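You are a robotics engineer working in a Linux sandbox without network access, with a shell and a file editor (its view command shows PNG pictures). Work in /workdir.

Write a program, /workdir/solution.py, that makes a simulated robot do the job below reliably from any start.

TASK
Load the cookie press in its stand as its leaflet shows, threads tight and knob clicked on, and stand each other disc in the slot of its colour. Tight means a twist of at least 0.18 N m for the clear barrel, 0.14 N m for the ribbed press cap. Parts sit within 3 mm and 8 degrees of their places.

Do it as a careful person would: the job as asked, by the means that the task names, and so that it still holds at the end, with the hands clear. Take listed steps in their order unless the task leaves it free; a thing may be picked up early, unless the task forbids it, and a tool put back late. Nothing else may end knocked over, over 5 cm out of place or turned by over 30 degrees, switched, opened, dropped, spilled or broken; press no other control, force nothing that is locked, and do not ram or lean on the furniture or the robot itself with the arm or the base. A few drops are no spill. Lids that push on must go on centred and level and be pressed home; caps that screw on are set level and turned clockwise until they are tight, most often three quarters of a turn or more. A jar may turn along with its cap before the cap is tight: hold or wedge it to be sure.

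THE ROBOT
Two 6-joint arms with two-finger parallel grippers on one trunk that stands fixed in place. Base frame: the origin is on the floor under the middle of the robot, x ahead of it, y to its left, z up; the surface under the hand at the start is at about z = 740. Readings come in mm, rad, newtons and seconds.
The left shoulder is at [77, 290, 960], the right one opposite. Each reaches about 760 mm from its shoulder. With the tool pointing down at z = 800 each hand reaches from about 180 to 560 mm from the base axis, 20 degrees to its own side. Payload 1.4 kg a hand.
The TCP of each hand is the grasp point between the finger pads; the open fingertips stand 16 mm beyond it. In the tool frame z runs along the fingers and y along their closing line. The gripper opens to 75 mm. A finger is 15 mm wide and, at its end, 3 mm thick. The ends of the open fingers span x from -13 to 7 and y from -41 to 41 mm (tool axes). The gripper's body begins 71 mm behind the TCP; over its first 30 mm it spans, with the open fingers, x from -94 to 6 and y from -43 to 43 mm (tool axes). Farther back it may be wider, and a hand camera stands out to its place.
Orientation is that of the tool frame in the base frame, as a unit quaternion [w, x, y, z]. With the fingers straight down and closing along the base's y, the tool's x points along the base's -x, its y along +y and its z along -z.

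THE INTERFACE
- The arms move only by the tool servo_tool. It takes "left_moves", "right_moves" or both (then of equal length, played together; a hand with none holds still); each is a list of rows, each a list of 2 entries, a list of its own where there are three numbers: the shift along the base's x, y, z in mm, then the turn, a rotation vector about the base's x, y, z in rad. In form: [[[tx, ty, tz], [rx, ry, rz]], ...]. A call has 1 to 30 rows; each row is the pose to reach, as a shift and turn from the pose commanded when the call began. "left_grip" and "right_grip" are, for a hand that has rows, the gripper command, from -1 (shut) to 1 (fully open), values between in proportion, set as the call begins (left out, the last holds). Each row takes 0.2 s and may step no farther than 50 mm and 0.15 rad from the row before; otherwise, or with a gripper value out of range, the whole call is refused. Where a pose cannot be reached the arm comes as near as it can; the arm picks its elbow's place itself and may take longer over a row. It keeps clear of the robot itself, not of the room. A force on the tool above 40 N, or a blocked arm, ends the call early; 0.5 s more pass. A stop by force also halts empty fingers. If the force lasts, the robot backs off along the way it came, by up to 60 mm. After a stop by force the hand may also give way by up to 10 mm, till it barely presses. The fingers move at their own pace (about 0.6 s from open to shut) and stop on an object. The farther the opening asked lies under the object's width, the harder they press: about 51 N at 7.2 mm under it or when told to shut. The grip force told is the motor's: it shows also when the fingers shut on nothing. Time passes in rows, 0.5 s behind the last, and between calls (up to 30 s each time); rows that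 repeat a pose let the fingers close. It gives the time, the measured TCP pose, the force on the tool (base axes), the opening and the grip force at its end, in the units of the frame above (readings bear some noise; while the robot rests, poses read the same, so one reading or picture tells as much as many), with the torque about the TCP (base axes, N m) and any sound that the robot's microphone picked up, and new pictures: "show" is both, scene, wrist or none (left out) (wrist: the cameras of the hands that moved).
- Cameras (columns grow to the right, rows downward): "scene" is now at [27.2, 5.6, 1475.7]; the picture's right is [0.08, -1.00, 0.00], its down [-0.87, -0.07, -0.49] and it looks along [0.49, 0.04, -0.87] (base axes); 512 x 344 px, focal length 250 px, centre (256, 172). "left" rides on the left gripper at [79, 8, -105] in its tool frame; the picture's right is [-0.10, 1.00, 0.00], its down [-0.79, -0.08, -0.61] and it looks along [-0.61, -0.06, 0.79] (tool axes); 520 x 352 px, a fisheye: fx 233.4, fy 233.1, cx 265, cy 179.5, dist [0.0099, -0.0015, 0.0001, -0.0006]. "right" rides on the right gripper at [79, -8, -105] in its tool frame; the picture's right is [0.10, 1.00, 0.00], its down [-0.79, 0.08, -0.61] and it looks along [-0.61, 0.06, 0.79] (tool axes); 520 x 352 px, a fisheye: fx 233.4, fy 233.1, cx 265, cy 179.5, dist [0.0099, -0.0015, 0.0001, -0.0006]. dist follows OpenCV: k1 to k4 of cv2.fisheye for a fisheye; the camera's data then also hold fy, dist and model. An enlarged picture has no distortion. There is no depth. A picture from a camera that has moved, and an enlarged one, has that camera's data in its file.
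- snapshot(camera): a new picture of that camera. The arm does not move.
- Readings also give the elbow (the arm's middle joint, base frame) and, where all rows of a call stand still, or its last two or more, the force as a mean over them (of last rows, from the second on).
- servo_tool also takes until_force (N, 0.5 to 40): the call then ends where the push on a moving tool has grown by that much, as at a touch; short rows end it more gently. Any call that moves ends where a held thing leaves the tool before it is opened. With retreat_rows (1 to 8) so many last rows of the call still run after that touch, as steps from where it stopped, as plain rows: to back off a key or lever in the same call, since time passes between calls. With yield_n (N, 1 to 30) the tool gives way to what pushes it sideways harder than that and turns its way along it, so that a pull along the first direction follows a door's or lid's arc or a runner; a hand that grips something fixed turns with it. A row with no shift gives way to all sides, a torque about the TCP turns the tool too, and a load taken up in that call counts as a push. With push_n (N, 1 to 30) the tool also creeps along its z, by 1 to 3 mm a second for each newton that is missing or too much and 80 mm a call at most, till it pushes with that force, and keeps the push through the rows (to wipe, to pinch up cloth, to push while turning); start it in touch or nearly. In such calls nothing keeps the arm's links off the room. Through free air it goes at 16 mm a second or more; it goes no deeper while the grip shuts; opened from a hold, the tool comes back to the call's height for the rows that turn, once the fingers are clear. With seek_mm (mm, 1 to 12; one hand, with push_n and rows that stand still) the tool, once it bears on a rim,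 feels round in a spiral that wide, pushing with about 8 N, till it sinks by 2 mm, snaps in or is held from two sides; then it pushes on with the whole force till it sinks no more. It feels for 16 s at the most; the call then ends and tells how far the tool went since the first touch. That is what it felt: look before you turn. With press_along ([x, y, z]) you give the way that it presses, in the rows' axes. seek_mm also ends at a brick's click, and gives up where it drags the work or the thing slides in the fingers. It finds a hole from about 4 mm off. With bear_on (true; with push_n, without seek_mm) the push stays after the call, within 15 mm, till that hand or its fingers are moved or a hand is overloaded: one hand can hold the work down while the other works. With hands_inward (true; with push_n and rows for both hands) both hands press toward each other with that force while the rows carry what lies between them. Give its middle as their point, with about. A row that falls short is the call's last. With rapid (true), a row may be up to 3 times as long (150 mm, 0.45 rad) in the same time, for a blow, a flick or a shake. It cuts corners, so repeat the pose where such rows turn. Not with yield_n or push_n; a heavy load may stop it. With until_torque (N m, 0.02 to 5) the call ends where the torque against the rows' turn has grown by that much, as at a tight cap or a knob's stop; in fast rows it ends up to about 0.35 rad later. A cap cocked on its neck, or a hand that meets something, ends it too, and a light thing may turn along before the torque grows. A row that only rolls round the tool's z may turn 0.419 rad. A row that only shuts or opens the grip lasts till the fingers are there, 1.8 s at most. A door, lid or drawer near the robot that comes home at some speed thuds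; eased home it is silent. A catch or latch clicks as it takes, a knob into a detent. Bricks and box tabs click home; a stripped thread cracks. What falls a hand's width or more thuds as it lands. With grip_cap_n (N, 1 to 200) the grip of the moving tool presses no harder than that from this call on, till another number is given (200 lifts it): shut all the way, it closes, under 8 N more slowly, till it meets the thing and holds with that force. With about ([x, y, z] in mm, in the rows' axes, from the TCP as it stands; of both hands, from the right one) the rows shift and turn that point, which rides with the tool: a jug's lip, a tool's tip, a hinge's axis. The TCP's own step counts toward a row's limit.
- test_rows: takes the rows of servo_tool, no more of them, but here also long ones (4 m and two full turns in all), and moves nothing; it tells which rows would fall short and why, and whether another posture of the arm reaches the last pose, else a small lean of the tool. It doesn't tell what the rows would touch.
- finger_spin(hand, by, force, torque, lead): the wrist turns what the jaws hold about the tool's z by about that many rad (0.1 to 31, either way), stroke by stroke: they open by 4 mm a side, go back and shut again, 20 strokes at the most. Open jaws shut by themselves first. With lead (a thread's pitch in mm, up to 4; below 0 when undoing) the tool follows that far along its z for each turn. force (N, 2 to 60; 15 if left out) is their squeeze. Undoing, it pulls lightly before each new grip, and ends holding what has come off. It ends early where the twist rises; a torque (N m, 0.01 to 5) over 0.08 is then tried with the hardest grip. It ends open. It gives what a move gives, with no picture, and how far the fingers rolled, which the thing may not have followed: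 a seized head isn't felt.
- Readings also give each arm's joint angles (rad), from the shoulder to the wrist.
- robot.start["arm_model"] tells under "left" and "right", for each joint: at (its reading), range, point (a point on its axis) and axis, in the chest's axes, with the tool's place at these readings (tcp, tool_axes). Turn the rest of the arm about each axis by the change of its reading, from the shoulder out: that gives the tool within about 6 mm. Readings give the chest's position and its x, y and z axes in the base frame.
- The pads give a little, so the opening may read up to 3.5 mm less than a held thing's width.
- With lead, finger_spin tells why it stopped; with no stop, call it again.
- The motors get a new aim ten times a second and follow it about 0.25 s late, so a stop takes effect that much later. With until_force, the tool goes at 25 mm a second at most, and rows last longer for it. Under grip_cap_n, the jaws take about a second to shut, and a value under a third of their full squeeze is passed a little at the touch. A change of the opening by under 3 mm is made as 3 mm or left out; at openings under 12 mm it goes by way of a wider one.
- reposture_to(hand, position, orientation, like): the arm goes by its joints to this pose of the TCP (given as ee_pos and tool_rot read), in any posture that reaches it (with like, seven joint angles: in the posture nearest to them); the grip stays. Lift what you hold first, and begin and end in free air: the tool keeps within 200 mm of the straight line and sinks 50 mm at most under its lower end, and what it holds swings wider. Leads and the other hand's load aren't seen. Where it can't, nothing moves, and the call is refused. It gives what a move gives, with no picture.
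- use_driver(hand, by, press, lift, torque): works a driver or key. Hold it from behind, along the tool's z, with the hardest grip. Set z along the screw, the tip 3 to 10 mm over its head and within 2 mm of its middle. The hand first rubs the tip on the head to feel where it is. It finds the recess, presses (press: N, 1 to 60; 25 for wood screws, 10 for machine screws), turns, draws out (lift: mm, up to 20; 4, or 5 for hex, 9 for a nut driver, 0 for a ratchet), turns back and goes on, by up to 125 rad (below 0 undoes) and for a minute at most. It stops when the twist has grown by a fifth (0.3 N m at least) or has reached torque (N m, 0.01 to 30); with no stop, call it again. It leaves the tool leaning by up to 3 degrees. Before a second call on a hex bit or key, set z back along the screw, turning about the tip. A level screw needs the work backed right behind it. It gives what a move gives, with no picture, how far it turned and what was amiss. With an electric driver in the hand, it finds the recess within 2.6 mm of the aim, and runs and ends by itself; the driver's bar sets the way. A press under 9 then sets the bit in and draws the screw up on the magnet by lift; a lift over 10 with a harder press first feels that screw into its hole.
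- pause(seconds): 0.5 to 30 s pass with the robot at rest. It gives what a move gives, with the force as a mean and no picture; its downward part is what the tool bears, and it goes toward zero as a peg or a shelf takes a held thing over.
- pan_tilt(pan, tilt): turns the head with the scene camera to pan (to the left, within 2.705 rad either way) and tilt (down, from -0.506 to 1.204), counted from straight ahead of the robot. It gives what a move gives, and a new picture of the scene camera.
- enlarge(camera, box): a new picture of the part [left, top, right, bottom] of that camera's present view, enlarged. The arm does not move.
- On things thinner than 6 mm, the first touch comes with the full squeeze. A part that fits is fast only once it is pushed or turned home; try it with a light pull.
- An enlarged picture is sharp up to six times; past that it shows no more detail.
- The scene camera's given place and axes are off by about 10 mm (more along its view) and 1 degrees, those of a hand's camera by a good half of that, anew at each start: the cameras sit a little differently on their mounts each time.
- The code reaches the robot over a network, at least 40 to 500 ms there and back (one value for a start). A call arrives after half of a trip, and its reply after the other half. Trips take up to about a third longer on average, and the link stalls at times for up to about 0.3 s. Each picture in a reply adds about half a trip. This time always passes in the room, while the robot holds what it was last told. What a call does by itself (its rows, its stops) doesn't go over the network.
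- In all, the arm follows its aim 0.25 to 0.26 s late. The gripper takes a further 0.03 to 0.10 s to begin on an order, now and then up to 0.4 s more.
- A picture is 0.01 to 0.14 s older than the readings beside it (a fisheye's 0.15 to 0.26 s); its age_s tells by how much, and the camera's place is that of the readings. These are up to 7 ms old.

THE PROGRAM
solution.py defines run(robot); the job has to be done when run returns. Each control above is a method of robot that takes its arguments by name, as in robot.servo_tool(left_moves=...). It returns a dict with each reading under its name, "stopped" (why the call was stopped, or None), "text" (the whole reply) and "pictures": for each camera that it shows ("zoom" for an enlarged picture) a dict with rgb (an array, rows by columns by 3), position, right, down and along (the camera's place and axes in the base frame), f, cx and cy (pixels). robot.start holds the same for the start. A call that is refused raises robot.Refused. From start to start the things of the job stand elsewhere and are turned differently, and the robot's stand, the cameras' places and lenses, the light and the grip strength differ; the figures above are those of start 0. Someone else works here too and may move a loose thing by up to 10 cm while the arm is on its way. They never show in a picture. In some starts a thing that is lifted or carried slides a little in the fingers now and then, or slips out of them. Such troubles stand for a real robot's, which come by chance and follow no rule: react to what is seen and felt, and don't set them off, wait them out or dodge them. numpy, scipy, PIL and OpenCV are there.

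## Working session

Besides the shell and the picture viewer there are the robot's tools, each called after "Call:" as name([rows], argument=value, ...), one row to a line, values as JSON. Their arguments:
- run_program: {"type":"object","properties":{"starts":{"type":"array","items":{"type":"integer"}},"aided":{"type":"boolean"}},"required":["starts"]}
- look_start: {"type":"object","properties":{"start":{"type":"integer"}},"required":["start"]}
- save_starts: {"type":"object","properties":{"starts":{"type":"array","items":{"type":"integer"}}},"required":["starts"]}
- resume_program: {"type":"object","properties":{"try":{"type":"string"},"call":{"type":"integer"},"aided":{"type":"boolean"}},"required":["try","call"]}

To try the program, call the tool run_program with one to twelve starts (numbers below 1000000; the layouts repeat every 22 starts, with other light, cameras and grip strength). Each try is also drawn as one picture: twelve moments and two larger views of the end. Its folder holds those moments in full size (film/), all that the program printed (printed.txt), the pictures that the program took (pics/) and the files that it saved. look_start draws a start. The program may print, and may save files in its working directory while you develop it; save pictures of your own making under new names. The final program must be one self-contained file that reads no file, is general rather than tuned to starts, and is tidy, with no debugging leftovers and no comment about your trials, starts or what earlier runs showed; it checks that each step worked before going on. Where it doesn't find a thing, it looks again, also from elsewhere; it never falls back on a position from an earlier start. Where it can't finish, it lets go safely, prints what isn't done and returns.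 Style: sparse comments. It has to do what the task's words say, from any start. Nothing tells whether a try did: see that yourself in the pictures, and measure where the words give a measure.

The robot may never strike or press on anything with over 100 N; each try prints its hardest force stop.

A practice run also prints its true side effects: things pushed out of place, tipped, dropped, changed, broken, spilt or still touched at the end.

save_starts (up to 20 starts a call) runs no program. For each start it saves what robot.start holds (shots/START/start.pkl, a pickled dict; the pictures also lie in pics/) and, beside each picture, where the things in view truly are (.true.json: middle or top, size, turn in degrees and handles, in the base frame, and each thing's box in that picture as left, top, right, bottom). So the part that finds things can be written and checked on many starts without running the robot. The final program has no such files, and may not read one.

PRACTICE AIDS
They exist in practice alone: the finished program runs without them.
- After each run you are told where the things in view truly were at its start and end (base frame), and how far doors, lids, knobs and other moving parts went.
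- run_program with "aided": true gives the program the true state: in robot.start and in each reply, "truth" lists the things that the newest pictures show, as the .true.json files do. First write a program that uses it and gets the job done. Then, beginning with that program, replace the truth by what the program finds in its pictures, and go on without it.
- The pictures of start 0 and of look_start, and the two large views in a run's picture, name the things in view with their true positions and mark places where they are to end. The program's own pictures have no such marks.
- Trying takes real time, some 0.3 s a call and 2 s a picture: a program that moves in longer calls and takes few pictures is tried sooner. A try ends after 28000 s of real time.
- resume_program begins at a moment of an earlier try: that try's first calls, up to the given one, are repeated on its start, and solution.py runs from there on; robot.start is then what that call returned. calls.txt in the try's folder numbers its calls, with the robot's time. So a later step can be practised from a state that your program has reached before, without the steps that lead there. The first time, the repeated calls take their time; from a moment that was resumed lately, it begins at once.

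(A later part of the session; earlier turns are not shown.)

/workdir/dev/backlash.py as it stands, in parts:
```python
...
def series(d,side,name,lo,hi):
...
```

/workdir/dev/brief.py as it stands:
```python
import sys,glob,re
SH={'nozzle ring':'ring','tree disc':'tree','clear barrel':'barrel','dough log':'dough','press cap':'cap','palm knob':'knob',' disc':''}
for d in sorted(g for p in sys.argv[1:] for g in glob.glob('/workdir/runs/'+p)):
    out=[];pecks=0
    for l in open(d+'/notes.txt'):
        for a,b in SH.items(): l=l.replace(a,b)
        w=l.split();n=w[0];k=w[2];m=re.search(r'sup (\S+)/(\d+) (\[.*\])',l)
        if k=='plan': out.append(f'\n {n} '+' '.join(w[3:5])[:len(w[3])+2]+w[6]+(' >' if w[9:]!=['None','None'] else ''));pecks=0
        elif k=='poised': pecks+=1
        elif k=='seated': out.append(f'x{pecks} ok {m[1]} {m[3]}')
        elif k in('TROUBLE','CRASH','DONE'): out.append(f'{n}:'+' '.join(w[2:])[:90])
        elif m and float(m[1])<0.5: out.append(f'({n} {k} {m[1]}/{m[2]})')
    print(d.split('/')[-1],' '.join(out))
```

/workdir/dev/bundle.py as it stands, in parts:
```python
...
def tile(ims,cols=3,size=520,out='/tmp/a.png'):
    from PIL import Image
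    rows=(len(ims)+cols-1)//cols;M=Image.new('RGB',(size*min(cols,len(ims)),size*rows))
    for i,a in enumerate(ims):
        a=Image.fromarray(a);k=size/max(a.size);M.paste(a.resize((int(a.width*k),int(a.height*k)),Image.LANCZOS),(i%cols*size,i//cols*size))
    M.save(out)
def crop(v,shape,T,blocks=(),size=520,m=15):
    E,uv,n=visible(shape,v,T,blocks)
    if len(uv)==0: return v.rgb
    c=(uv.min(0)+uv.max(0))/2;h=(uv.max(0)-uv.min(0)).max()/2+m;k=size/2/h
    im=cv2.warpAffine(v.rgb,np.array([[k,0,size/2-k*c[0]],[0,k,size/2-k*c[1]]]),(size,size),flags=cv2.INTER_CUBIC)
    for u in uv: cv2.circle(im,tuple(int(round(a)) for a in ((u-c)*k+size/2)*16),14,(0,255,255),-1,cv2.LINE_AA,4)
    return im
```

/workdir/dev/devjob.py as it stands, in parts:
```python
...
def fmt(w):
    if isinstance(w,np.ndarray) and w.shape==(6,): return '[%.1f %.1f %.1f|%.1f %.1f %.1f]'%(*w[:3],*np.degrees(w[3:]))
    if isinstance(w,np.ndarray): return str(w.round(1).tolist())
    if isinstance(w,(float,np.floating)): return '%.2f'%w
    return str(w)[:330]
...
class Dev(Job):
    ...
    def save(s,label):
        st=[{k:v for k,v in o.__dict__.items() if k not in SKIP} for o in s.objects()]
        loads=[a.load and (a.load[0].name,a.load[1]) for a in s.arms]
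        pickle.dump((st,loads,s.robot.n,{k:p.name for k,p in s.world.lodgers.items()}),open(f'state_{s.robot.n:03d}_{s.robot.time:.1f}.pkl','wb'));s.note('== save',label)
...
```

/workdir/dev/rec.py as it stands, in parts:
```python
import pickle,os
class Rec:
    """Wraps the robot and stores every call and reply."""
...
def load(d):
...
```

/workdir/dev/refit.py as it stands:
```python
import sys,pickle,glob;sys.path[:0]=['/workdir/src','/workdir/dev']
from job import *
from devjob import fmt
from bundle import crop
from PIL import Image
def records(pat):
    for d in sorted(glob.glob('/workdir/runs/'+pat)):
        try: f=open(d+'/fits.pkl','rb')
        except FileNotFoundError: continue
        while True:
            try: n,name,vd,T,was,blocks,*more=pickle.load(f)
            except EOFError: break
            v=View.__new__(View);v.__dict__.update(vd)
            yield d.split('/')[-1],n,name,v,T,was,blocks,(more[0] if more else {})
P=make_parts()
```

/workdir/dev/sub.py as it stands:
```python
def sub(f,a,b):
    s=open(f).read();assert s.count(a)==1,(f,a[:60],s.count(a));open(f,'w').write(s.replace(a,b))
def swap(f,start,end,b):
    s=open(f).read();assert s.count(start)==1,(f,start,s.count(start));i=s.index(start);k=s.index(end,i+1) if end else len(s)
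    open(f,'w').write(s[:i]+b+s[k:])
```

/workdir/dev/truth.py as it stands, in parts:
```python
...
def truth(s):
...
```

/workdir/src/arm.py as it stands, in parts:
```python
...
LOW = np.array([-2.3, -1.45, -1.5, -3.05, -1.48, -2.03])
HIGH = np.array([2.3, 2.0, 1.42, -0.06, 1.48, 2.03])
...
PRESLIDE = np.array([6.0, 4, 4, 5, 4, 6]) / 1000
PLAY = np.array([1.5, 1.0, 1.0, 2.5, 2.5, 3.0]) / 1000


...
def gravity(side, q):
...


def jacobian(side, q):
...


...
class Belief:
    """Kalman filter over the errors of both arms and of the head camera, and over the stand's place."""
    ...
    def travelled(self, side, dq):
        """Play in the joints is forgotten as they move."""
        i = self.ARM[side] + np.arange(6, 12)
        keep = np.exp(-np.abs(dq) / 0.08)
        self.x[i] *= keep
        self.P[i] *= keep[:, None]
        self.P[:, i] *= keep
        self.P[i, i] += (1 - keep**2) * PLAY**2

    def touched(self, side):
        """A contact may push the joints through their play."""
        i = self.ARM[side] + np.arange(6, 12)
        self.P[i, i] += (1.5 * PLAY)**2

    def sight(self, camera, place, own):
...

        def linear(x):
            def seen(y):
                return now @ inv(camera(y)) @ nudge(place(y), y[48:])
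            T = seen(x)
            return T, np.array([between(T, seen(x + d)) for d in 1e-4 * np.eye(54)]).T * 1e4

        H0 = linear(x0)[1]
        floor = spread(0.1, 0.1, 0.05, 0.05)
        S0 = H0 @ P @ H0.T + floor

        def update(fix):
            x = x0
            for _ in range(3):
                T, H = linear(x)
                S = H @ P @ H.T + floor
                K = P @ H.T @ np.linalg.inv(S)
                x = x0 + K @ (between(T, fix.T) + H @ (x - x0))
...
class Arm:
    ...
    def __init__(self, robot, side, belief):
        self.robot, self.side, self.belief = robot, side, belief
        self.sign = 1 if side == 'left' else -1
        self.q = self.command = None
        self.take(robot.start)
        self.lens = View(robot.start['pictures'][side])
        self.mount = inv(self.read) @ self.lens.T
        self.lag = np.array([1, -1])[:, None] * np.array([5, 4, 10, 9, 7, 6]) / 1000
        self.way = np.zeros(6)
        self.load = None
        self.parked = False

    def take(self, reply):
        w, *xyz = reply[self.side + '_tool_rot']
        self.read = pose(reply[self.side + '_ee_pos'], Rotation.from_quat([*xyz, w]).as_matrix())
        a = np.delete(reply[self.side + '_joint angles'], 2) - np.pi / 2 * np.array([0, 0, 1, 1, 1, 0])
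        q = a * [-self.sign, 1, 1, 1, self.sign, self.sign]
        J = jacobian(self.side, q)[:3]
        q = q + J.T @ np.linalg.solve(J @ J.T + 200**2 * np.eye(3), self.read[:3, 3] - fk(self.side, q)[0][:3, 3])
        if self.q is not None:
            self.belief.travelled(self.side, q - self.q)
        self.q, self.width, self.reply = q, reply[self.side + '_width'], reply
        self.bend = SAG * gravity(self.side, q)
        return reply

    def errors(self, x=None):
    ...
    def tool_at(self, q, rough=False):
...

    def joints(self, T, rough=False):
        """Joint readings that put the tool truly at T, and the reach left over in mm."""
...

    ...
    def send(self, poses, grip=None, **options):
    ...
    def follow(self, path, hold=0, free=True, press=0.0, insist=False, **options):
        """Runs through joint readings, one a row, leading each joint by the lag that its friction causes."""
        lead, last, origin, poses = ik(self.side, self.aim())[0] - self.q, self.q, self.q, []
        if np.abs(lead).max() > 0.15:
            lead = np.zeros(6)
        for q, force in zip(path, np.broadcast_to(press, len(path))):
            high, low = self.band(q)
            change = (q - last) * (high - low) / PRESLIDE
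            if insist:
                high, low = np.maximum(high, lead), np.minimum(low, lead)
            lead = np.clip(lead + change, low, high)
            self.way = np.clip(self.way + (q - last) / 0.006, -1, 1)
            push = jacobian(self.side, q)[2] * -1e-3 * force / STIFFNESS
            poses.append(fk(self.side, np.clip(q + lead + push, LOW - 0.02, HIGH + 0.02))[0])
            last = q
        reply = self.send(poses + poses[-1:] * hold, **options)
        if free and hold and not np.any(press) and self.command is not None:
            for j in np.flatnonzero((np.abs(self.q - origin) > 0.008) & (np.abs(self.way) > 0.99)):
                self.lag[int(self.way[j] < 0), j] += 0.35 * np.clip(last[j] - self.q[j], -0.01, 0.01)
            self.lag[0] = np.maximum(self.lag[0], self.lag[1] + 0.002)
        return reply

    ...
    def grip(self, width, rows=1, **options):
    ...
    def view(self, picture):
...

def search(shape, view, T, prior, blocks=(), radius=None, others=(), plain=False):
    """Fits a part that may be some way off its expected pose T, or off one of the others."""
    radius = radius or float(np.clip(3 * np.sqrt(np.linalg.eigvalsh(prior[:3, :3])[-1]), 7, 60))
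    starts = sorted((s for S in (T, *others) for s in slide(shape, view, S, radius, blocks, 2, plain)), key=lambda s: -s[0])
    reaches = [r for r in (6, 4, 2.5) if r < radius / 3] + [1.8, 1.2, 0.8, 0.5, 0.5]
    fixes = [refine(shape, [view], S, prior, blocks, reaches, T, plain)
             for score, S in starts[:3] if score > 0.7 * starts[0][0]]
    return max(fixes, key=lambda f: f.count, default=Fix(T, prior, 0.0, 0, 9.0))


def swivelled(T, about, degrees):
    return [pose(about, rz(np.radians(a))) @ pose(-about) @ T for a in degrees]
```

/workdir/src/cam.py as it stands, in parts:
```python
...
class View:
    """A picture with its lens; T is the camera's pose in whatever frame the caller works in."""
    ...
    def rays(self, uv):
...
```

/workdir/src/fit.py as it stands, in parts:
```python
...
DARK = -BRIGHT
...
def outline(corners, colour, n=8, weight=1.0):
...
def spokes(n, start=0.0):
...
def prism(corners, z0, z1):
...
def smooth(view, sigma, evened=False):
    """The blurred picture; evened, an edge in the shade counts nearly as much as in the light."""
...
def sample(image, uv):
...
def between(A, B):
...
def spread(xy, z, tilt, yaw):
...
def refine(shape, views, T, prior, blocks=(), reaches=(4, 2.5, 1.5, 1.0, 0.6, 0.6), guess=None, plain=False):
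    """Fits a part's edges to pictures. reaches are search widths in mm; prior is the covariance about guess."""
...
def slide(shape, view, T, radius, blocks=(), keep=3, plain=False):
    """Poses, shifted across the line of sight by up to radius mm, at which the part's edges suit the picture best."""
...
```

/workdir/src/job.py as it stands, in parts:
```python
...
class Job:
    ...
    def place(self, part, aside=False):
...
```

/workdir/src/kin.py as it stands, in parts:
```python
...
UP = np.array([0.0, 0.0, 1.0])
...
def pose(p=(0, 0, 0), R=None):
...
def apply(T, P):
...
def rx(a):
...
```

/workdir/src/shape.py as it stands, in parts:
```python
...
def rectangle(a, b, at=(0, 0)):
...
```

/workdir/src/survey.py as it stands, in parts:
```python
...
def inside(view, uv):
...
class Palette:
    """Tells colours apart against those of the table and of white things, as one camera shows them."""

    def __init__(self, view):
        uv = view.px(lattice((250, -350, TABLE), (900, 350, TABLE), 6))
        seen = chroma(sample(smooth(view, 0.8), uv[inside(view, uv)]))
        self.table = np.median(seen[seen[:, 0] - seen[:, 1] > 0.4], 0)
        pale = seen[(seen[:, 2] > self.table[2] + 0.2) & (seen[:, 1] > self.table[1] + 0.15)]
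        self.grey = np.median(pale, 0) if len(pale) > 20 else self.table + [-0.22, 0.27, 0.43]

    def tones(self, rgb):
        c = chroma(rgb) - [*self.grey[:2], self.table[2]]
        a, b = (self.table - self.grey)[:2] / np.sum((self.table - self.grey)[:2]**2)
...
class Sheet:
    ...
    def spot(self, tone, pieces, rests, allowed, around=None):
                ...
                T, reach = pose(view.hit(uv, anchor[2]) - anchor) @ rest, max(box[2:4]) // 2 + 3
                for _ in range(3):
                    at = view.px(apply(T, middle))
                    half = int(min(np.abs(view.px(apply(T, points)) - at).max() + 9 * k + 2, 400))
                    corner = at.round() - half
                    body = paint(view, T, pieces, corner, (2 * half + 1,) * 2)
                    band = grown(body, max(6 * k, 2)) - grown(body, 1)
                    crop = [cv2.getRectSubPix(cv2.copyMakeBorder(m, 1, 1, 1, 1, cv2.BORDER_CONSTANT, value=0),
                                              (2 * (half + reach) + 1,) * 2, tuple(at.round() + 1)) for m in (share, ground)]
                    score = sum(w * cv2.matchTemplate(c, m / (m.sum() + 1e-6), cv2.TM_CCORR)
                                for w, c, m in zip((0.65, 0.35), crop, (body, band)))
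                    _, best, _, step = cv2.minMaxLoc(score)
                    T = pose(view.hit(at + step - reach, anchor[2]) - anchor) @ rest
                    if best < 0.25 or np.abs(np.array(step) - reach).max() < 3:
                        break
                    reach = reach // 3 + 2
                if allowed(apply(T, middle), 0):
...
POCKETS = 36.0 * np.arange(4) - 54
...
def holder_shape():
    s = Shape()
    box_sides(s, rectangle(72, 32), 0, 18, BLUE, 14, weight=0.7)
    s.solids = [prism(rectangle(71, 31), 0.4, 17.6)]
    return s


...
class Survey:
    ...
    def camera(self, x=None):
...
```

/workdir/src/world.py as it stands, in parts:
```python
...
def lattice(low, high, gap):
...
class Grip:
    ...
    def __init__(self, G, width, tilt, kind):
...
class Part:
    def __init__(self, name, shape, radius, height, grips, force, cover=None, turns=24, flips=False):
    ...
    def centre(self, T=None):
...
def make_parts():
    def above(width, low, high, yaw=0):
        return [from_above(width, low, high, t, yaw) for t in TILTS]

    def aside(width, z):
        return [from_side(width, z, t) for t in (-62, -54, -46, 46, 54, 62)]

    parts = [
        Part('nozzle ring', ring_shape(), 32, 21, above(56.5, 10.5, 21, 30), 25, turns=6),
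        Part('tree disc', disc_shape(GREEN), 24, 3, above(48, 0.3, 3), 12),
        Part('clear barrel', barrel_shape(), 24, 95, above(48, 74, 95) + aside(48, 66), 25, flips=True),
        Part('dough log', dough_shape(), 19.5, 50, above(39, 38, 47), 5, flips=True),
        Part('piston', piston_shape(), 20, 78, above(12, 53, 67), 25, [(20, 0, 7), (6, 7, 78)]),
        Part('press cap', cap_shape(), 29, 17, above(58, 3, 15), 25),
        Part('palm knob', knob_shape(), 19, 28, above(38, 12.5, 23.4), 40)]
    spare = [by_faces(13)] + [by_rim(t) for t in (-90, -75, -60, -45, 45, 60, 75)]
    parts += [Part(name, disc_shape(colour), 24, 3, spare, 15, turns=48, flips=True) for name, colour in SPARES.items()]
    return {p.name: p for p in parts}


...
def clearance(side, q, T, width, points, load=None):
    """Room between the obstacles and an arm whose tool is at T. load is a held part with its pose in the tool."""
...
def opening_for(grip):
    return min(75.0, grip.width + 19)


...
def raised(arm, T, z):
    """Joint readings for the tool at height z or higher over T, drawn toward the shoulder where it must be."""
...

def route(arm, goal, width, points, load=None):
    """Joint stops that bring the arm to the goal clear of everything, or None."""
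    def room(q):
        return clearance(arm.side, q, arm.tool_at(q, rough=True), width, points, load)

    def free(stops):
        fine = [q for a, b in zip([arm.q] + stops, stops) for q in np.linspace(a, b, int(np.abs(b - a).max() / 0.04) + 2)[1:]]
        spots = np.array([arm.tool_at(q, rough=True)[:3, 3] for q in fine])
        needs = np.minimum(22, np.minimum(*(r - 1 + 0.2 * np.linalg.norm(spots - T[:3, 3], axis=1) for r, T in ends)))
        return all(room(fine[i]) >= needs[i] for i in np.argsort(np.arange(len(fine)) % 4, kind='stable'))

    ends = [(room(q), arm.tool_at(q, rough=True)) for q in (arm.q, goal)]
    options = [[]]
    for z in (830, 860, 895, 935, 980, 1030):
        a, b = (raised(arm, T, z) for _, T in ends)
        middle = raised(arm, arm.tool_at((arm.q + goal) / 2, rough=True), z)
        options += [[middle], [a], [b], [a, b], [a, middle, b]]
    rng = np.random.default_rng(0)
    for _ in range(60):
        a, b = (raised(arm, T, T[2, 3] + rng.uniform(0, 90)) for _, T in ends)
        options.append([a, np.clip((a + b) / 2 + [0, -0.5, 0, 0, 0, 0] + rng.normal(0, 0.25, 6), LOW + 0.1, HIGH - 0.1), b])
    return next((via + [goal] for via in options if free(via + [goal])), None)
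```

```bash
cd /workdir; . dev/env; cat > /tmp/p.py <<'E'
from backlash import *
from scipy.optimize import least_squares
side='left'
S=series('022_start12',side,'nozzle ring',0,244)
L=load('runs/022_start12')
S=[s for s in S if s[0]>24]
idx=np.array([s[0] for s in S]);q=np.array([s[1] for s in S]);P=np.array([s[2] for s in S]);free=(P[:,2]>782)&(P[:,2]<830)&(idx>26)
J=np.array([jacobian(side,x) for x in q]);tau=np.array([j.T@np.r_[s[3]*1e-3,s[4]] for j,s in zip(J,S)])
def play(w):
    o=np.zeros_like(q);g=q[0].copy()
    for i,x in enumerate(q): g=np.clip(g,x-w,x+w);o[i]=g-x
    return o
def run(extra,n,label,x0=0):
    def res(x):
        Q=q+x[:6]+extra(x[9:])
        return np.r_[(np.array([apply(fk(side,a)[0],x[6:9]) for a in Q[free]])-P[free]).ravel(),x[:6]/.04*.5,(x[6:9]-[0,0,8])/5*.5]
    r=least_squares(res,np.r_[np.zeros(9),np.full(n,x0)],diff_step=None,x_scale=np.r_[[.01]*6,1,1,1,[1]*n]);e=r.fun[:-9].reshape(-1,3)
    print(label,r.x[9:].round(2).tolist(),e.std(0).round(2).tolist());return e
e=run(lambda x:0,0,'none')
run(lambda x:play(np.r_[np.abs(x),0]/1000),5,'play mrad',2)
run(lambda x:tau*np.r_[x,0]/1000,5,'tau')
run(lambda x:tau*np.r_[x[5:],0]/1000+play(np.r_[np.abs(x[:5]),0]/1000),10,'both',2)
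for i,a,t in list(zip(idx[free],e,tau[free]))[:24]: print(i,a,t[:4].round(1),L[i][0][:5])
E
python3 /tmp/p.py
```

```text
none [] [1.23, 1.04, 1.25]
play mrad [2.65, 0.29, 1.18, 0.0, 1.94] [0.79, 1.0, 1.29]
tau [2.32, -0.66, 1.29, -2.59, 19.09] [1.07, 0.99, 1.25]
both [2.64, 0.44, 1.31, -0.0, 1.88, 0.57, -1.49, 1.76, -3.25, 1.03] [0.73, 0.91, 1.29]
27 [ 0.9 -1.  -2.4] [ 0.1 -0.4 -0.1  0.2] servo
29 [ 3.1  0.5 -2. ] [-0.2  1.2  2.1  1.6] servo
31 [ 2.1 -0.  -1.6] [-0.2 -0.4  0.3  0.5] servo
32 [ 2.2 -0.4 -1.4] [ 0.  -0.8 -1.6 -1.2] servo
33 [ 1.  -0.9 -2.2] [-0.1 -0.2  0.3  0.4] servo
34 [ 0.9 -0.9 -1.8] [-0.   0.1  0.3  0.3] servo
35 [ 1.2 -1.  -1.8] [ 0.1 -0.2  0.1  0.2] servo
37 [ 1.4 -1.4 -2. ] [-0.   2.2  2.9  1.7] servo
38 [ 1.4 -0.4 -1.6] [-0.  -0.6 -0.2  0.1] servo
40 [-0.2 -1.5 -1.7] [ 0.7 -1.  -0.8 -0.3] servo
42 [ 0.3 -2.5 -1.6] [ 0.1  0.5 -0.9 -1.2] servo
43 [-0.2 -1.  -2. ] [-0.  -0.8 -0.6 -0.2] servo
46 [ 0.6 -1.5 -1.7] [ 0.2  1.   0.6  0.1] servo
47 [-0.2 -1.2 -1.5] [-0.1 -0.8 -0.4 -0. ] servo
50 [ 0.2 -2.4 -2. ] [ 0.5  2.   2.3  1.3] servo
51 [-0.5 -1.4 -1.6] [ 0.3 -1.1 -0.4  0.1] servo
53 [-0.1 -1.8 -2.1] [-0.5  0.2  0.5  0.4] servo
54 [-0.8 -1.8 -1.9] [ 0.5  1.3  3.   2.3] servo
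55 [ 0.4 -2.6 -1.2] [-0.   0.7  1.7  1.3] servo
56 [ 0.6 -1.4 -1.8] [ 0.1  0.9  1.2  0.7] servo
58 [ 2.9 -0.4 -1.9] [-0.2  2.1  2.8  1.7] servo
59 [ 1.4 -0.9 -2.2] [ 0.1 -0.4 -0.1  0.2] servo
61 [ 2.7  0.3 -2.4] [-0.4 -0.6 -0.1  0.3] servo
63 [ 0.9 -1.8 -1.5] [-0.2  1.1  0.5 -0.1] servo
```

```bash
cd /workdir; . dev/env; cat > /tmp/p.py <<'E'
from backlash import *
from refit import records
import collections
for s in (0,3,6,9,12,20):
    d=f'022_start{s}';L=load('runs/'+d)
    class R: start=L[0][2]
    B=Belief();arms={k:Arm(R,k,B) for k in('left','right')};Q={k:[] for k in arms}
    for n,kw,r,t in L:
        for k,a in arms.items():
            if k+'_width' in r: a.take(r)
            Q[k].append(a.q.copy())
    recs=[(n,v,T,m) for _,n,name,v,T,was,bl,m in records(d) if name=='stand' and m['support']>.6]
    for k,a in arms.items():
        q=np.array(Q[k]);rs=[r for r in recs if str(r[3]['arm']['side'])==k];pairs=[]
        for r0,r1 in zip(rs,rs[1:]):
            if r0[0]<r1[0] and np.abs(q[r0[0]]-q[r1[0]]).max()<.25:
                x=r0[3]['x'];a.mount=r0[3]['arm']['mount'];P=[]
                for n,v,T,m in(r0,r1):
                    a.q=q[n];a.bend=SAG*gravity(k,a.q);C=a.camera(x);pt=apply(inv(r0[2]),r0[1].hit(np.array([r0[1].w/2,r0[1].h/2]),762.))
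                    P.append(apply(C@inv(v.T)@T,pt))
                J=np.cross(UP,P[0]-SH[k]);u=J/np.linalg.norm(J);dd=P[1]-P[0]
                pairs.append((r0[0],r1[0],dd@u/np.linalg.norm(J)*1000,dd@np.cross(u,UP),dd[2]))
        if len(pairs)<4: continue
        pairs=np.array(pairs);out=[]
        for w in np.arange(0,6.1,.5):
            o=np.zeros(len(q));g=q[0,0]
            for i,x in enumerate(q[:,0]): g=np.clip(g,x-w/1000,x+w/1000);o[i]=(g-x)*1000
            e=pairs[:,2]+o[pairs[:,1].astype(int)]-o[pairs[:,0].astype(int)];out.append(np.sqrt(np.mean(e**2)))
        print(s,k,len(pairs),np.array(out),'radial,z',np.sqrt(np.mean(pairs[:,3:]**2,0)))
E
python3 /tmp/p.py
```

```text
0 right 18 [ 2.22  1.78  1.44  1.28  1.11  1.04  1.15  1.28  1.46  1.68  1.93  2.21  2.5 ] radial,z [ 0.62  0.51]
3 left 22 [ 2.04  1.67  1.45  1.18  1.01  1.02  1.14  1.23  1.24  1.24  1.24  1.24  1.24] radial,z [ 0.33  0.42]
6 right 19 [ 2.27  1.84  1.47  1.22  1.05  0.96  1.01  1.21  1.3   1.4   1.52  1.55  1.59] radial,z [ 0.61  0.55]
9 left 17 [ 2.12  1.61  1.22  1.1   1.02  1.03  1.18  1.45  1.7   1.95  2.25  2.46  2.58] radial,z [ 0.38  0.87]
9 right 11 [ 1.89  1.55  1.32  1.27  1.39  1.44  1.44  1.4   1.44  1.58  1.58  1.58  1.58] radial,z [ 0.35  0.29]
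12 left 32 [ 2.34  2.06  1.73  1.27  0.85  0.69  0.69  1.04  1.5   1.86  2.16  2.41  2.66] radial,z [ 0.21  0.15]
```

```bash
cd /workdir; . dev/env; cat > /tmp/p.py <<'E'
from refit import *
import collections
np.set_printoptions(precision=1,suppress=True,linewidth=200,sign=' ')
out=collections.defaultdict(list)
for d,n,name,v,T,was,blocks,m in records('022_*'):
    if name in P and not(d.endswith('20') and n>80):
        p=P[name];pr=m['prior'];sight=apply(was,p.height/2*UP)-v.T[:3,3];sight/=np.linalg.norm(sight)
        loose=pr+spread(5,5,1,2)
        fs=[search(p.shape,v,pose(k*sight)@T,loose,blocks,7) for k in(-8,-4,0,4,8)]
        f=max(fs,key=lambda f:f.count)
        out[name].append(f"{d[9:]}:{m['support']:.2f}>{f.support:.2f} z{(f.T[2,3]-was[2,3]):.1f}/{np.sqrt(pr[2,2]):.1f}")
for k,v in out.items(): print(k,' '.join(v))
E
python3 /tmp/p.py
```

```text
nozzle ring 0:0.35>0.92 z4.6/1.3 12:0.97>0.97 z-0.7/1.3 20:0.96>0.96 z3.6/1.3 3:0.93>0.93 z-1.7/0.9 6:0.44>0.89 z1.3/0.9 9:0.92>0.92 z-0.8/1.6
tree disc 0:0.79>0.83 z-1.7/0.9 0:0.85>0.86 z-0.4/0.7 20:0.91>0.91 z-0.9/1.2 20:0.97>0.97 z0.2/0.9 3:0.75>0.77 z0.2/0.8 3:0.90>0.91 z-0.1/0.7 6:0.87>0.86 z-2.1/1.0 6:0.86>0.88 z-0.5/0.7 9:0.81>0.58 z-1.0/0.7 9:0.84>0.85 z-0.2/0.6
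clear barrel 0:0.62>0.62 z-1.0/0.8 0:0.55>0.59 z-0.4/0.8 20:0.28>0.59 z-6.1/1.3 3:0.58>0.60 z-0.7/0.7 3:0.70>0.71 z-1.0/0.7 6:0.60>0.60 z-1.9/0.9 6:0.41>0.42 z1.7/0.8 9:0.49>0.51 z-1.0/1.1 9:0.52>0.55 z-1.1/1.1
dough log 0:0.73>0.74 z-2.8/1.7 3:0.65>0.65 z2.0/2.0 6:0.67>0.67 z0.6/1.7 9:0.58>0.72 z-0.8/1.7
piston 0:0.80>0.83 z-1.4/0.8 3:0.87>0.89 z0.3/0.6 6:0.74>0.80 z0.4/0.9 9:0.79>0.89 z-1.9/0.7
press cap 0:0.87>0.91 z1.1/0.6 3:0.84>0.85 z1.5/0.7 6:0.77>0.86 z-1.4/0.8 9:0.48>0.80 z-2.3/1.0
palm knob 0:0.90>0.97 z0.7/0.8 3:0.68>0.81 z2.9/0.9 6:0.80>0.81 z-0.0/1.0 9:0.88>0.85 z-1.1/1.0
```

```bash
cd /workdir; . dev/env; cat > /tmp/e.py <<'E'
from sub import *
f='src/arm.py'
sub(f,"PLAY = np.array([1.5, 1.0, 1.0, 2.5, 2.5, 3.0]) / 1000\n","PLAY = np.array([1.5, 3.0, 3.0, 6.0, 4.0, 4.0]) / 1000\nPLAY_SPAN = np.array([0.05, 0.35, 0.35, 0.3, 0.15, 0.1])\nJOLT = np.array([1.5, 1.5, 1.5, 3.5, 3.5, 4.0]) / 1000\nBACKLASH = 0.0023\n")
sub(f,"np.abs(dq) / 0.08)","np.abs(dq) / PLAY_SPAN)")
sub(f,"(1.5 * PLAY)**2","JOLT**2")
sub(f,"        floor = spread(0.1, 0.1, 0.05, 0.05)\n","        ray = np.r_[(place(x0) - now)[:3, 3], 0, 0, 0]\n        floor = spread(0.1, 0.1, 0.08, 0.05) + np.outer(ray, ray) * (1.5e-5 * np.linalg.norm(ray))**2\n")
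sub(f,"        self.q = self.command = None\n","        self.q = self.command = None\n        self.trail = [0.0]\n")
sub(f,"        if self.q is not None:\n            self.belief","        if self.q is not None:\n            motor, q[0] = q[0], self.q[0]\n            for back in self.trail:\n                q[0] = np.clip(q[0], motor + back - BACKLASH, motor + back + BACKLASH)\n            self.trail = [0.0]\n            self.belief")
sub(f,"np.array([5, 4, 10, 9, 7, 6]) / 1000","np.array([7, 4, 10, 9, 7, 6]) / 1000")
sub(f,"        reply = self.send(poses + poses[-1:] * hold, **options)\n","        self.trail = [q[0] - last[0] for q in path[-30:]]\n        reply = self.send(poses + poses[-1:] * hold, **options)\n")
swap(f,"def search(","\n\n\ndef swivelled",'''def search(shape, view, T, prior, blocks=(), radius=None, others=(), plain=False):
    """Fits a part that may be some way off its expected pose T, or off one of the others."""
    radius = radius or float(np.clip(3 * np.sqrt(np.linalg.eigvalsh(prior[:3, :3])[-1]), 7, 60))
    ray = view.rays([view.w / 2, view.h / 2])
    deep = np.sqrt(ray @ prior[:3, :3] @ ray)
    starts = sorted((s for S in (T, *others) for k in ((0, -1.3, 1.3) if deep > 1.5 else (0,))
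                     for s in slide(shape, view, pose(k * deep * ray) @ S, radius, blocks, 2, plain)), key=lambda s: -s[0])
    reaches = [r for r in (6, 4, 2.5) if r < radius / 3] + [1.8, 1.8, 1.2, 0.8, 0.5, 0.5]
    fixes = [refine(shape, [view], S, prior, blocks, reaches, T, plain)
             for score, S in starts[:4] if score > 0.7 * starts[0][0]]
    return max(fixes, key=lambda f: f.count, default=Fix(T, prior, 0.0, 0, 9.0))''')
E
python3 /tmp/e.py; cat > /tmp/p.py <<'E'
from refit import *
import collections,time
np.set_printoptions(precision=1,suppress=True,linewidth=200,sign=' ')
out=collections.defaultdict(list);t0=time.time()
for d,n,name,v,T,was,blocks,m in records('022_*'):
    if name in P and not(d.endswith('20') and n>80):
        p=P[name];pr=m['prior'];pr=pr+spread(1,2,.3,.3)
        f=search(p.shape,v,was,pr,blocks,others=swivelled(was,p.centre(was),(-8,8)) if len(p.likes)==6 or abs(was[2,2])<.5 else ())
        out[name].append(f"{d[9:]}:{m['support']:.2f}>{f.support:.2f} z{(f.T[2,3]-was[2,3]):.1f}")
    if name[5:] in P and not(d.endswith('12') and n>40):
        p=P[name[5:]];c=p.centre(was)
        f=search(p.shape,v,was,spread(3,3,3,5),blocks,others=swivelled(was,c,(-6,6)) if len(p.likes)==6 else (),plain=True)
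        if f.support>m['support']+.04 or np.abs(p.centre(f.T)-p.centre(T)).max()>.8: out[name].append(f"{d[9:]}/{n}:{m['support']:.2f}>{f.support:.2f} {fmt(between(T@pose(p.height/2*UP),f.T@pose(p.height/2*UP)))}")
for k,v in out.items(): print(k,' '.join(v))
print(time.time()-t0)
E
python3 /tmp/p.py
```

```text
nozzle ring 0:0.35>0.92 z4.6 12:0.97>0.97 z-0.7 20:0.96>0.96 z3.5 3:0.93>0.93 z-1.7 6:0.44>0.82 z1.5 9:0.92>0.92 z-0.8
tree disc 0:0.79>0.85 z-1.6 0:0.85>0.88 z-0.4 20:0.91>0.91 z-0.9 20:0.97>0.97 z0.2 3:0.75>0.76 z0.3 3:0.90>0.91 z-0.3 6:0.87>0.86 z-2.0 6:0.86>0.86 z-0.5 9:0.81>0.81 z-0.4 9:0.84>0.85 z-0.3
clear barrel 0:0.62>0.61 z-1.1 0:0.55>0.57 z-0.5 20:0.28>0.55 z-5.6 3:0.58>0.61 z-0.9 3:0.70>0.72 z-1.0 6:0.60>0.60 z-1.7 6:0.41>0.41 z-0.0 9:0.49>0.51 z-1.2 9:0.52>0.54 z-1.9
held clear barrel 0/144:0.51>0.66 [0.3 1.0 2.1|0.4 0.9 0.0] 3/120:0.61>0.67 [0.2 0.1 0.1|-0.1 -0.3 0.0] 6/98:0.67>0.66 [-0.1 -0.5 -3.7|-0.1 0.4 0.0] 6/113:0.47>0.48 [0.3 1.5 -2.0|-0.9 -0.5 0.0] 6/115:0.41>0.45 [0.7 0.9 -2.3|-0.0 -0.4 -0.0]
dough log 0:0.73>0.73 z-2.7 3:0.65>0.65 z2.0 6:0.67>0.67 z0.6 9:0.58>0.60 z0.0
piston 0:0.80>0.83 z-1.4 3:0.87>0.89 z0.1 6:0.74>0.74 z0.6 9:0.79>0.89 z-1.8
press cap 0:0.87>0.91 z1.2 3:0.84>0.85 z1.5 6:0.77>0.82 z-1.3 9:0.48>0.80 z-2.3
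palm knob 0:0.90>0.92 z0.5 3:0.68>0.79 z2.7 6:0.80>0.82 z-0.1 9:0.88>0.86 z-1.2
held nozzle ring 12/28:0.59>0.94 [-0.4 0.6 0.3|0.3 0.3 4.7] 12/30:0.59>0.96 [-0.3 0.5 0.3|0.2 0.1 4.5] 12/39:0.65>0.94 [-0.1 0.1 0.1|0.0 0.1 4.5] 20/35:0.89>0.95 [-0.1 -0.0 0.0|0.0 0.0 -0.0]
held tree disc 3/56:0.67>0.72 [-0.1 -0.0 0.9|-1.0 1.8 0.0] 9/69:0.88>0.88 [-1.0 1.9 0.8|-2.5 -1.0 -0.0]
held press cap 6/197:0.63>0.72 [0.4 0.3 -0.4|0.1 -0.5 -0.0]
13.283590078353882
```

```bash
cd /workdir; . dev/env; cat > /tmp/p.py <<'E'
from refit import *
from truth import *
ims=[]
for d,n,name,v,T,was,blocks,m in records('022_*'):
    if name=='clear barrel' and abs(T[2,2])<.5 and not(d.endswith('20') and n>80):
        p=P[name];T=search(p.shape,v,was,m['prior']+spread(1,2,.3,.3),blocks).T
        t=truth(int(d.split('start')[1]))['clear barrel'];ax=spokes(1,np.radians(t['yaw']))[0]
        if T[:3,2]@ax<0: T=T@pose(95*UP,rx(np.pi))
        c=apply(T,47.5*UP);a=T[:3,2];b=np.cross(a,UP);col=[]
        for k in (1,-1):
            u,w=np.meshgrid(np.radians(np.arange(-70,70,.4)),np.arange(51.5,33.5,-.1))
            im=sample(v.rgb,v.px(c+24*(k*np.sin(u)[...,None]*b+np.cos(u)[...,None]*UP)+k*w[...,None]*a)).astype(float)
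            im=np.clip((im-im.mean())*2+128,0,255).astype(np.uint8);im[40::50,:12]=(255,0,0);col.append(im)
        ims.append(np.vstack(col))
Image.fromarray(np.hstack(ims)).save('/tmp/a.png')
E
python3 /tmp/p.py
```

```text
(no output)
```

View /tmp/a.png

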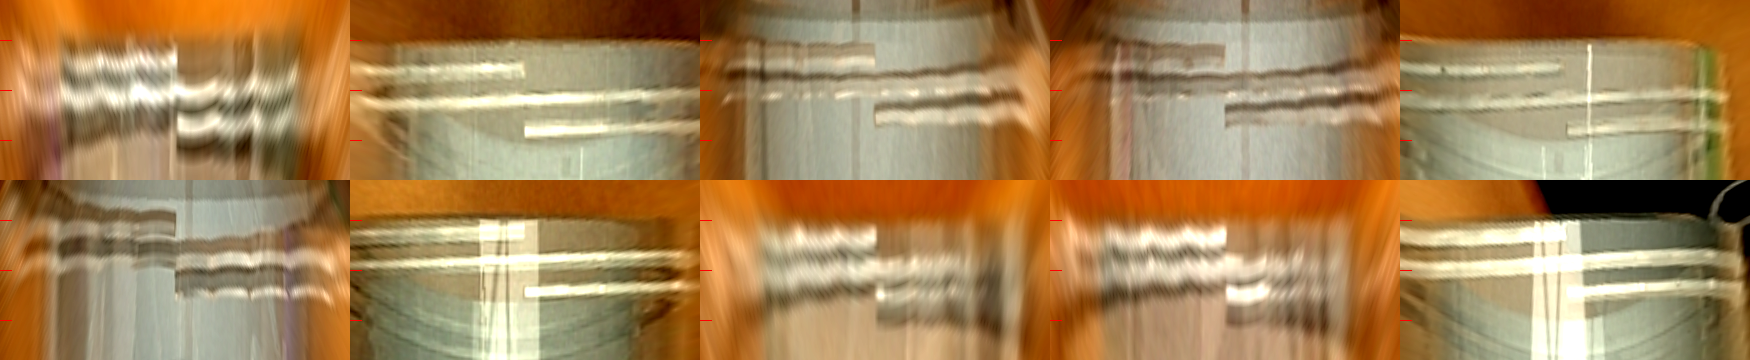

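```bash
cd /workdir; . dev/env
cat > /tmp/e.py <<'E'
from sub import *
f='src/world.py'
swap(f,"def route(",None,'''WAYS = np.vstack([UP, spokes(8), (spokes(8) + UP) * 0.7])


def route(arm, goal, width, points, load=None):
    """Joint stops that bring the arm to the goal clear of everything, or None."""
    def place(q):
        return arm.tool_at(q, rough=True)

    def room(q):
        return clearance(arm.side, q, place(q), width, points, load)

    def way_out(q):
        stops = [q]
        while room(stops[-1]) < 26 and len(stops) < 9:
            steps = [np.clip(arm.joints(pose(12 * d) @ place(stops[-1]), rough=True)[0], LOW + 0.02, HIGH - 0.02) for d in WAYS]
            stops.append(max(steps, key=room))
        return stops

    def free(stops, wanted, slope):
        fine = [q for a, b in zip(stops, stops[1:]) for q in np.linspace(a, b, int(np.abs(b - a).max() / 0.04) + 2)[1:]]
        spots = np.array([place(q)[:3, 3] for q in fine])
        needs = np.minimum(wanted, np.minimum(*(r - 1 + slope * np.linalg.norm(spots - T[:3, 3], axis=1) for r, T in ends)))
        return all(room(fine[i]) >= needs[i] for i in np.argsort(np.arange(len(fine)) % 4, kind='stable'))

    def links(first, last):
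        yield []
        for z in (830, 860, 895, 935, 980, 1030):
            a, b, middle = (raised(arm, place(q), z) for q in (first, last, (first + last) / 2))
            yield from ([middle], [a], [b], [a, b], [a, middle, b])
        rng = np.random.default_rng(0)
        for _ in range(40):
            a, b = (raised(arm, T, T[2, 3] + rng.uniform(0, 90)) for T in map(place, (first, last)))
            yield [a, np.clip((a + b) / 2 + [0, -0.5, 0, 0, 0, 0] + rng.normal(0, 0.25, 6), LOW + 0.1, HIGH - 0.1), b]

    ends = [(room(q), place(q)) for q in (arm.q, goal)]
    for escape, wanted, slope in ((False, 22, 0.2), (True, 22, 0.12), (True, 11, 0.03)):
        out, back = (way_out(q) if escape else [q] for q in (arm.q, goal))
        for via in links(out[-1], back[-1]):
            if free(out + via + back[::-1], wanted, slope):
                return out[1:] + via + back[::-1]
    return None
''')
sub(f,"    return min(75.0, grip.width + 19)","    return float(np.clip(grip.width + 19, 27, 75))")
sub(f,"aside(48, 66), 25, flips=True)","aside(48, 66), 40)")
sub(f,"above(58, 3, 15), 25)","above(58, 3, 15), 40)")
f='src/survey.py'
sub(f,"    def __init__(self, view):\n        uv = view.px(lattice((250","    def __init__(self, view, other=None):\n        uv = view.px(lattice((250")
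sub(f,"        self.grey = np.median(pale, 0) if len(pale) > 20 else self.table + [-0.22, 0.27, 0.43]\n",
"        self.grey = np.median(pale, 0) if len(pale) > 20 else self.table + [-0.22, 0.27, 0.43]\n        if other is not None:\n            self.grey = self.table + other.grey - other.table\n")
sub(f,"for m in (share, ground)]","for m in (share + 0.5 * self.taken, ground)]")
sub(f,"    s.solids = [prism(rectangle(71, 31), 0.4, 17.6)]\n","    s.solids = [prism(rectangle(71, 31), 0.4, 17.6)]\n    s.fixed = [outline(rectangle(2.6, 23, (x, 0)) + 18 * UP, DARK, 5, 0.5)[np.r_[2, 5:10, 12, 15:20]] for x in POCKETS]\n")
E
python3 /tmp/e.py; cat > /tmp/p.py <<'E'
from refit import *
from rec import load
from bundle import tile
np.set_printoptions(precision=1,suppress=True,linewidth=200,sign=' ')
H=holder_shape();ims=[];pal={}
for d,n,name,v,T,was,blocks,m in records('022_*'):
    if d not in pal:
        L=load('runs/'+d);pal[d]={'head':Palette(View([r['pictures']['scene'] for k,kw,r,t in L if k=='pan_tilt'][0]))}
    if name=='stand' and v.k is not None: pal[d][str(m['arm']['side'])]=Palette(v,pal[d]['head'])
    if name=='holder':
        f=search(H,v,was,m['prior']+spread(14,2,.3,.3),blocks,others=[was@pose([x,0,0]) for x in(-36,36)],radius=20)
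        p=pal[d][str(m['arm']['side'])];out=[]
        eye=apply(inv(f.T),v.T[:3,3])
        for x in POCKETS:
            pts=np.array([(x+a,np.sign(eye[1])*np.sqrt(23.3**2-(z-29)**2),z) for a in np.arange(-4,4.1,.5) for z in np.arange(20,33,1.5)])
            uv=v.px(apply(f.T,pts));ok=inside(v,uv)
            if ok.mean()<.5: out.append('   -   ');continue
            t=p.tones(sample(smooth(v,.6),uv[ok]))[:,:2];s=np.linalg.norm(t,axis=1);h=t[s>=np.percentile(s,85)].mean(0)
            out.append(f'{np.linalg.norm(h):.1f}@{np.degrees(np.arctan2(h[1],h[0])):4.0f}')
        print(d[9:],n,f"{m['support']:.2f}>{f.support:.2f}/{f.count}",(f.T-was)[:3,3],*out,eye.round())
        if len(ims)<4 and n%3==0: ims.append(crop(v,H,f.T,blocks))
tile(ims,4,420)
E
python3 /tmp/p.py
```

```text
0 74 0.85>0.64/81 [-0.7  0.7 -0. ] 1.1@-178 2.1@ -18 1.9@   9 1.5@  56 [-26. 143. 131.]
0 95 0.89>0.79/100 [-0.8  1.  -0.8] 0.9@ 177 0.2@ -11 2.0@   7 1.6@  60 [-64. 142. 130.]
0 117 0.86>0.79/100 [-0.6  0.3  0. ] 0.2@ -10 0.2@  -9 2.0@   7 1.5@  58 [  11.  142.  129.]
3 68 0.81>0.79/99 [ 0.6  0.6  0.9] 1.2@ 176 1.8@ -18 1.5@  13 1.4@  65 [  56.  153.  131.]
3 88 0.70>0.74/93 [ 0.9  3.  -0.7] 1.2@ 177 2.0@ -20 1.9@   8 0.2@  -2 [  20.  152.  133.]
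3 302 0.80>0.79/99 [-1.6 -0.9 -1. ] 1.3@ 176 2.0@ -20 0.1@  -6 0.1@-161 [-14. 158. 112.]
3 344 0.85>0.76/96 [-1.9 -6.6 -0.9] 1.0@ 177 0.2@ -17 0.2@  -3 0.4@  -5 [-57. 139. 124.]
6 268 0.69>0.57/72 [ -7.9 -10.   -0.5] 1.0@ 177 2.0@ -17 1.8@  11 1.4@  60 [-22. 123. 138.]
6 292 0.41>0.64/81 [-5.5 27.   0.5] 1.1@ 177 0.1@ -29 1.5@  12 1.2@  58 [  22.  126.  137.]
6 313 0.22>0.61/77 [-2.8 32.6 -0.3] 1.0@ 177 0.1@ -31 0.1@ -22 1.6@  65 [-60. 136. 138.]
6 320 0.50>0.66/83 [-3.  -0.3  0.1] 0.8@ 172 0.1@ -37 0.1@ -26 1.5@  65 [-65. 130. 139.]
6 343 0.50>0.61/77 [-0.2 -0.1  1.1] 0.1@ -21 0.1@ -21 0.1@ -35 1.6@  63 [-30. 132. 136.]
9 285 0.84>0.55/69 [-0.4  0.6 -0.5] 1.3@ 178 2.3@ -18 1.9@  11 1.5@  68 [ -8. 130. 101.]
9 311 0.56>0.72/91 [ 1.   3.8 -0.8] 1.4@ 178 0.2@ 167 1.7@  11 1.4@  68 [  57.  135.  102.]
9 345 0.72>0.82/103 [-3.7  1.2  0.7] 1.3@ 178 0.2@ 167 1.9@  10 1.0@  -1 [-45. 136.  84.]
9 375 0.56>0.75/94 [-4.1 -0.4  0.6] 0.2@ 169 0.2@ 170 1.9@  12 0.2@ 168 [ -7. 123. 117.]
```

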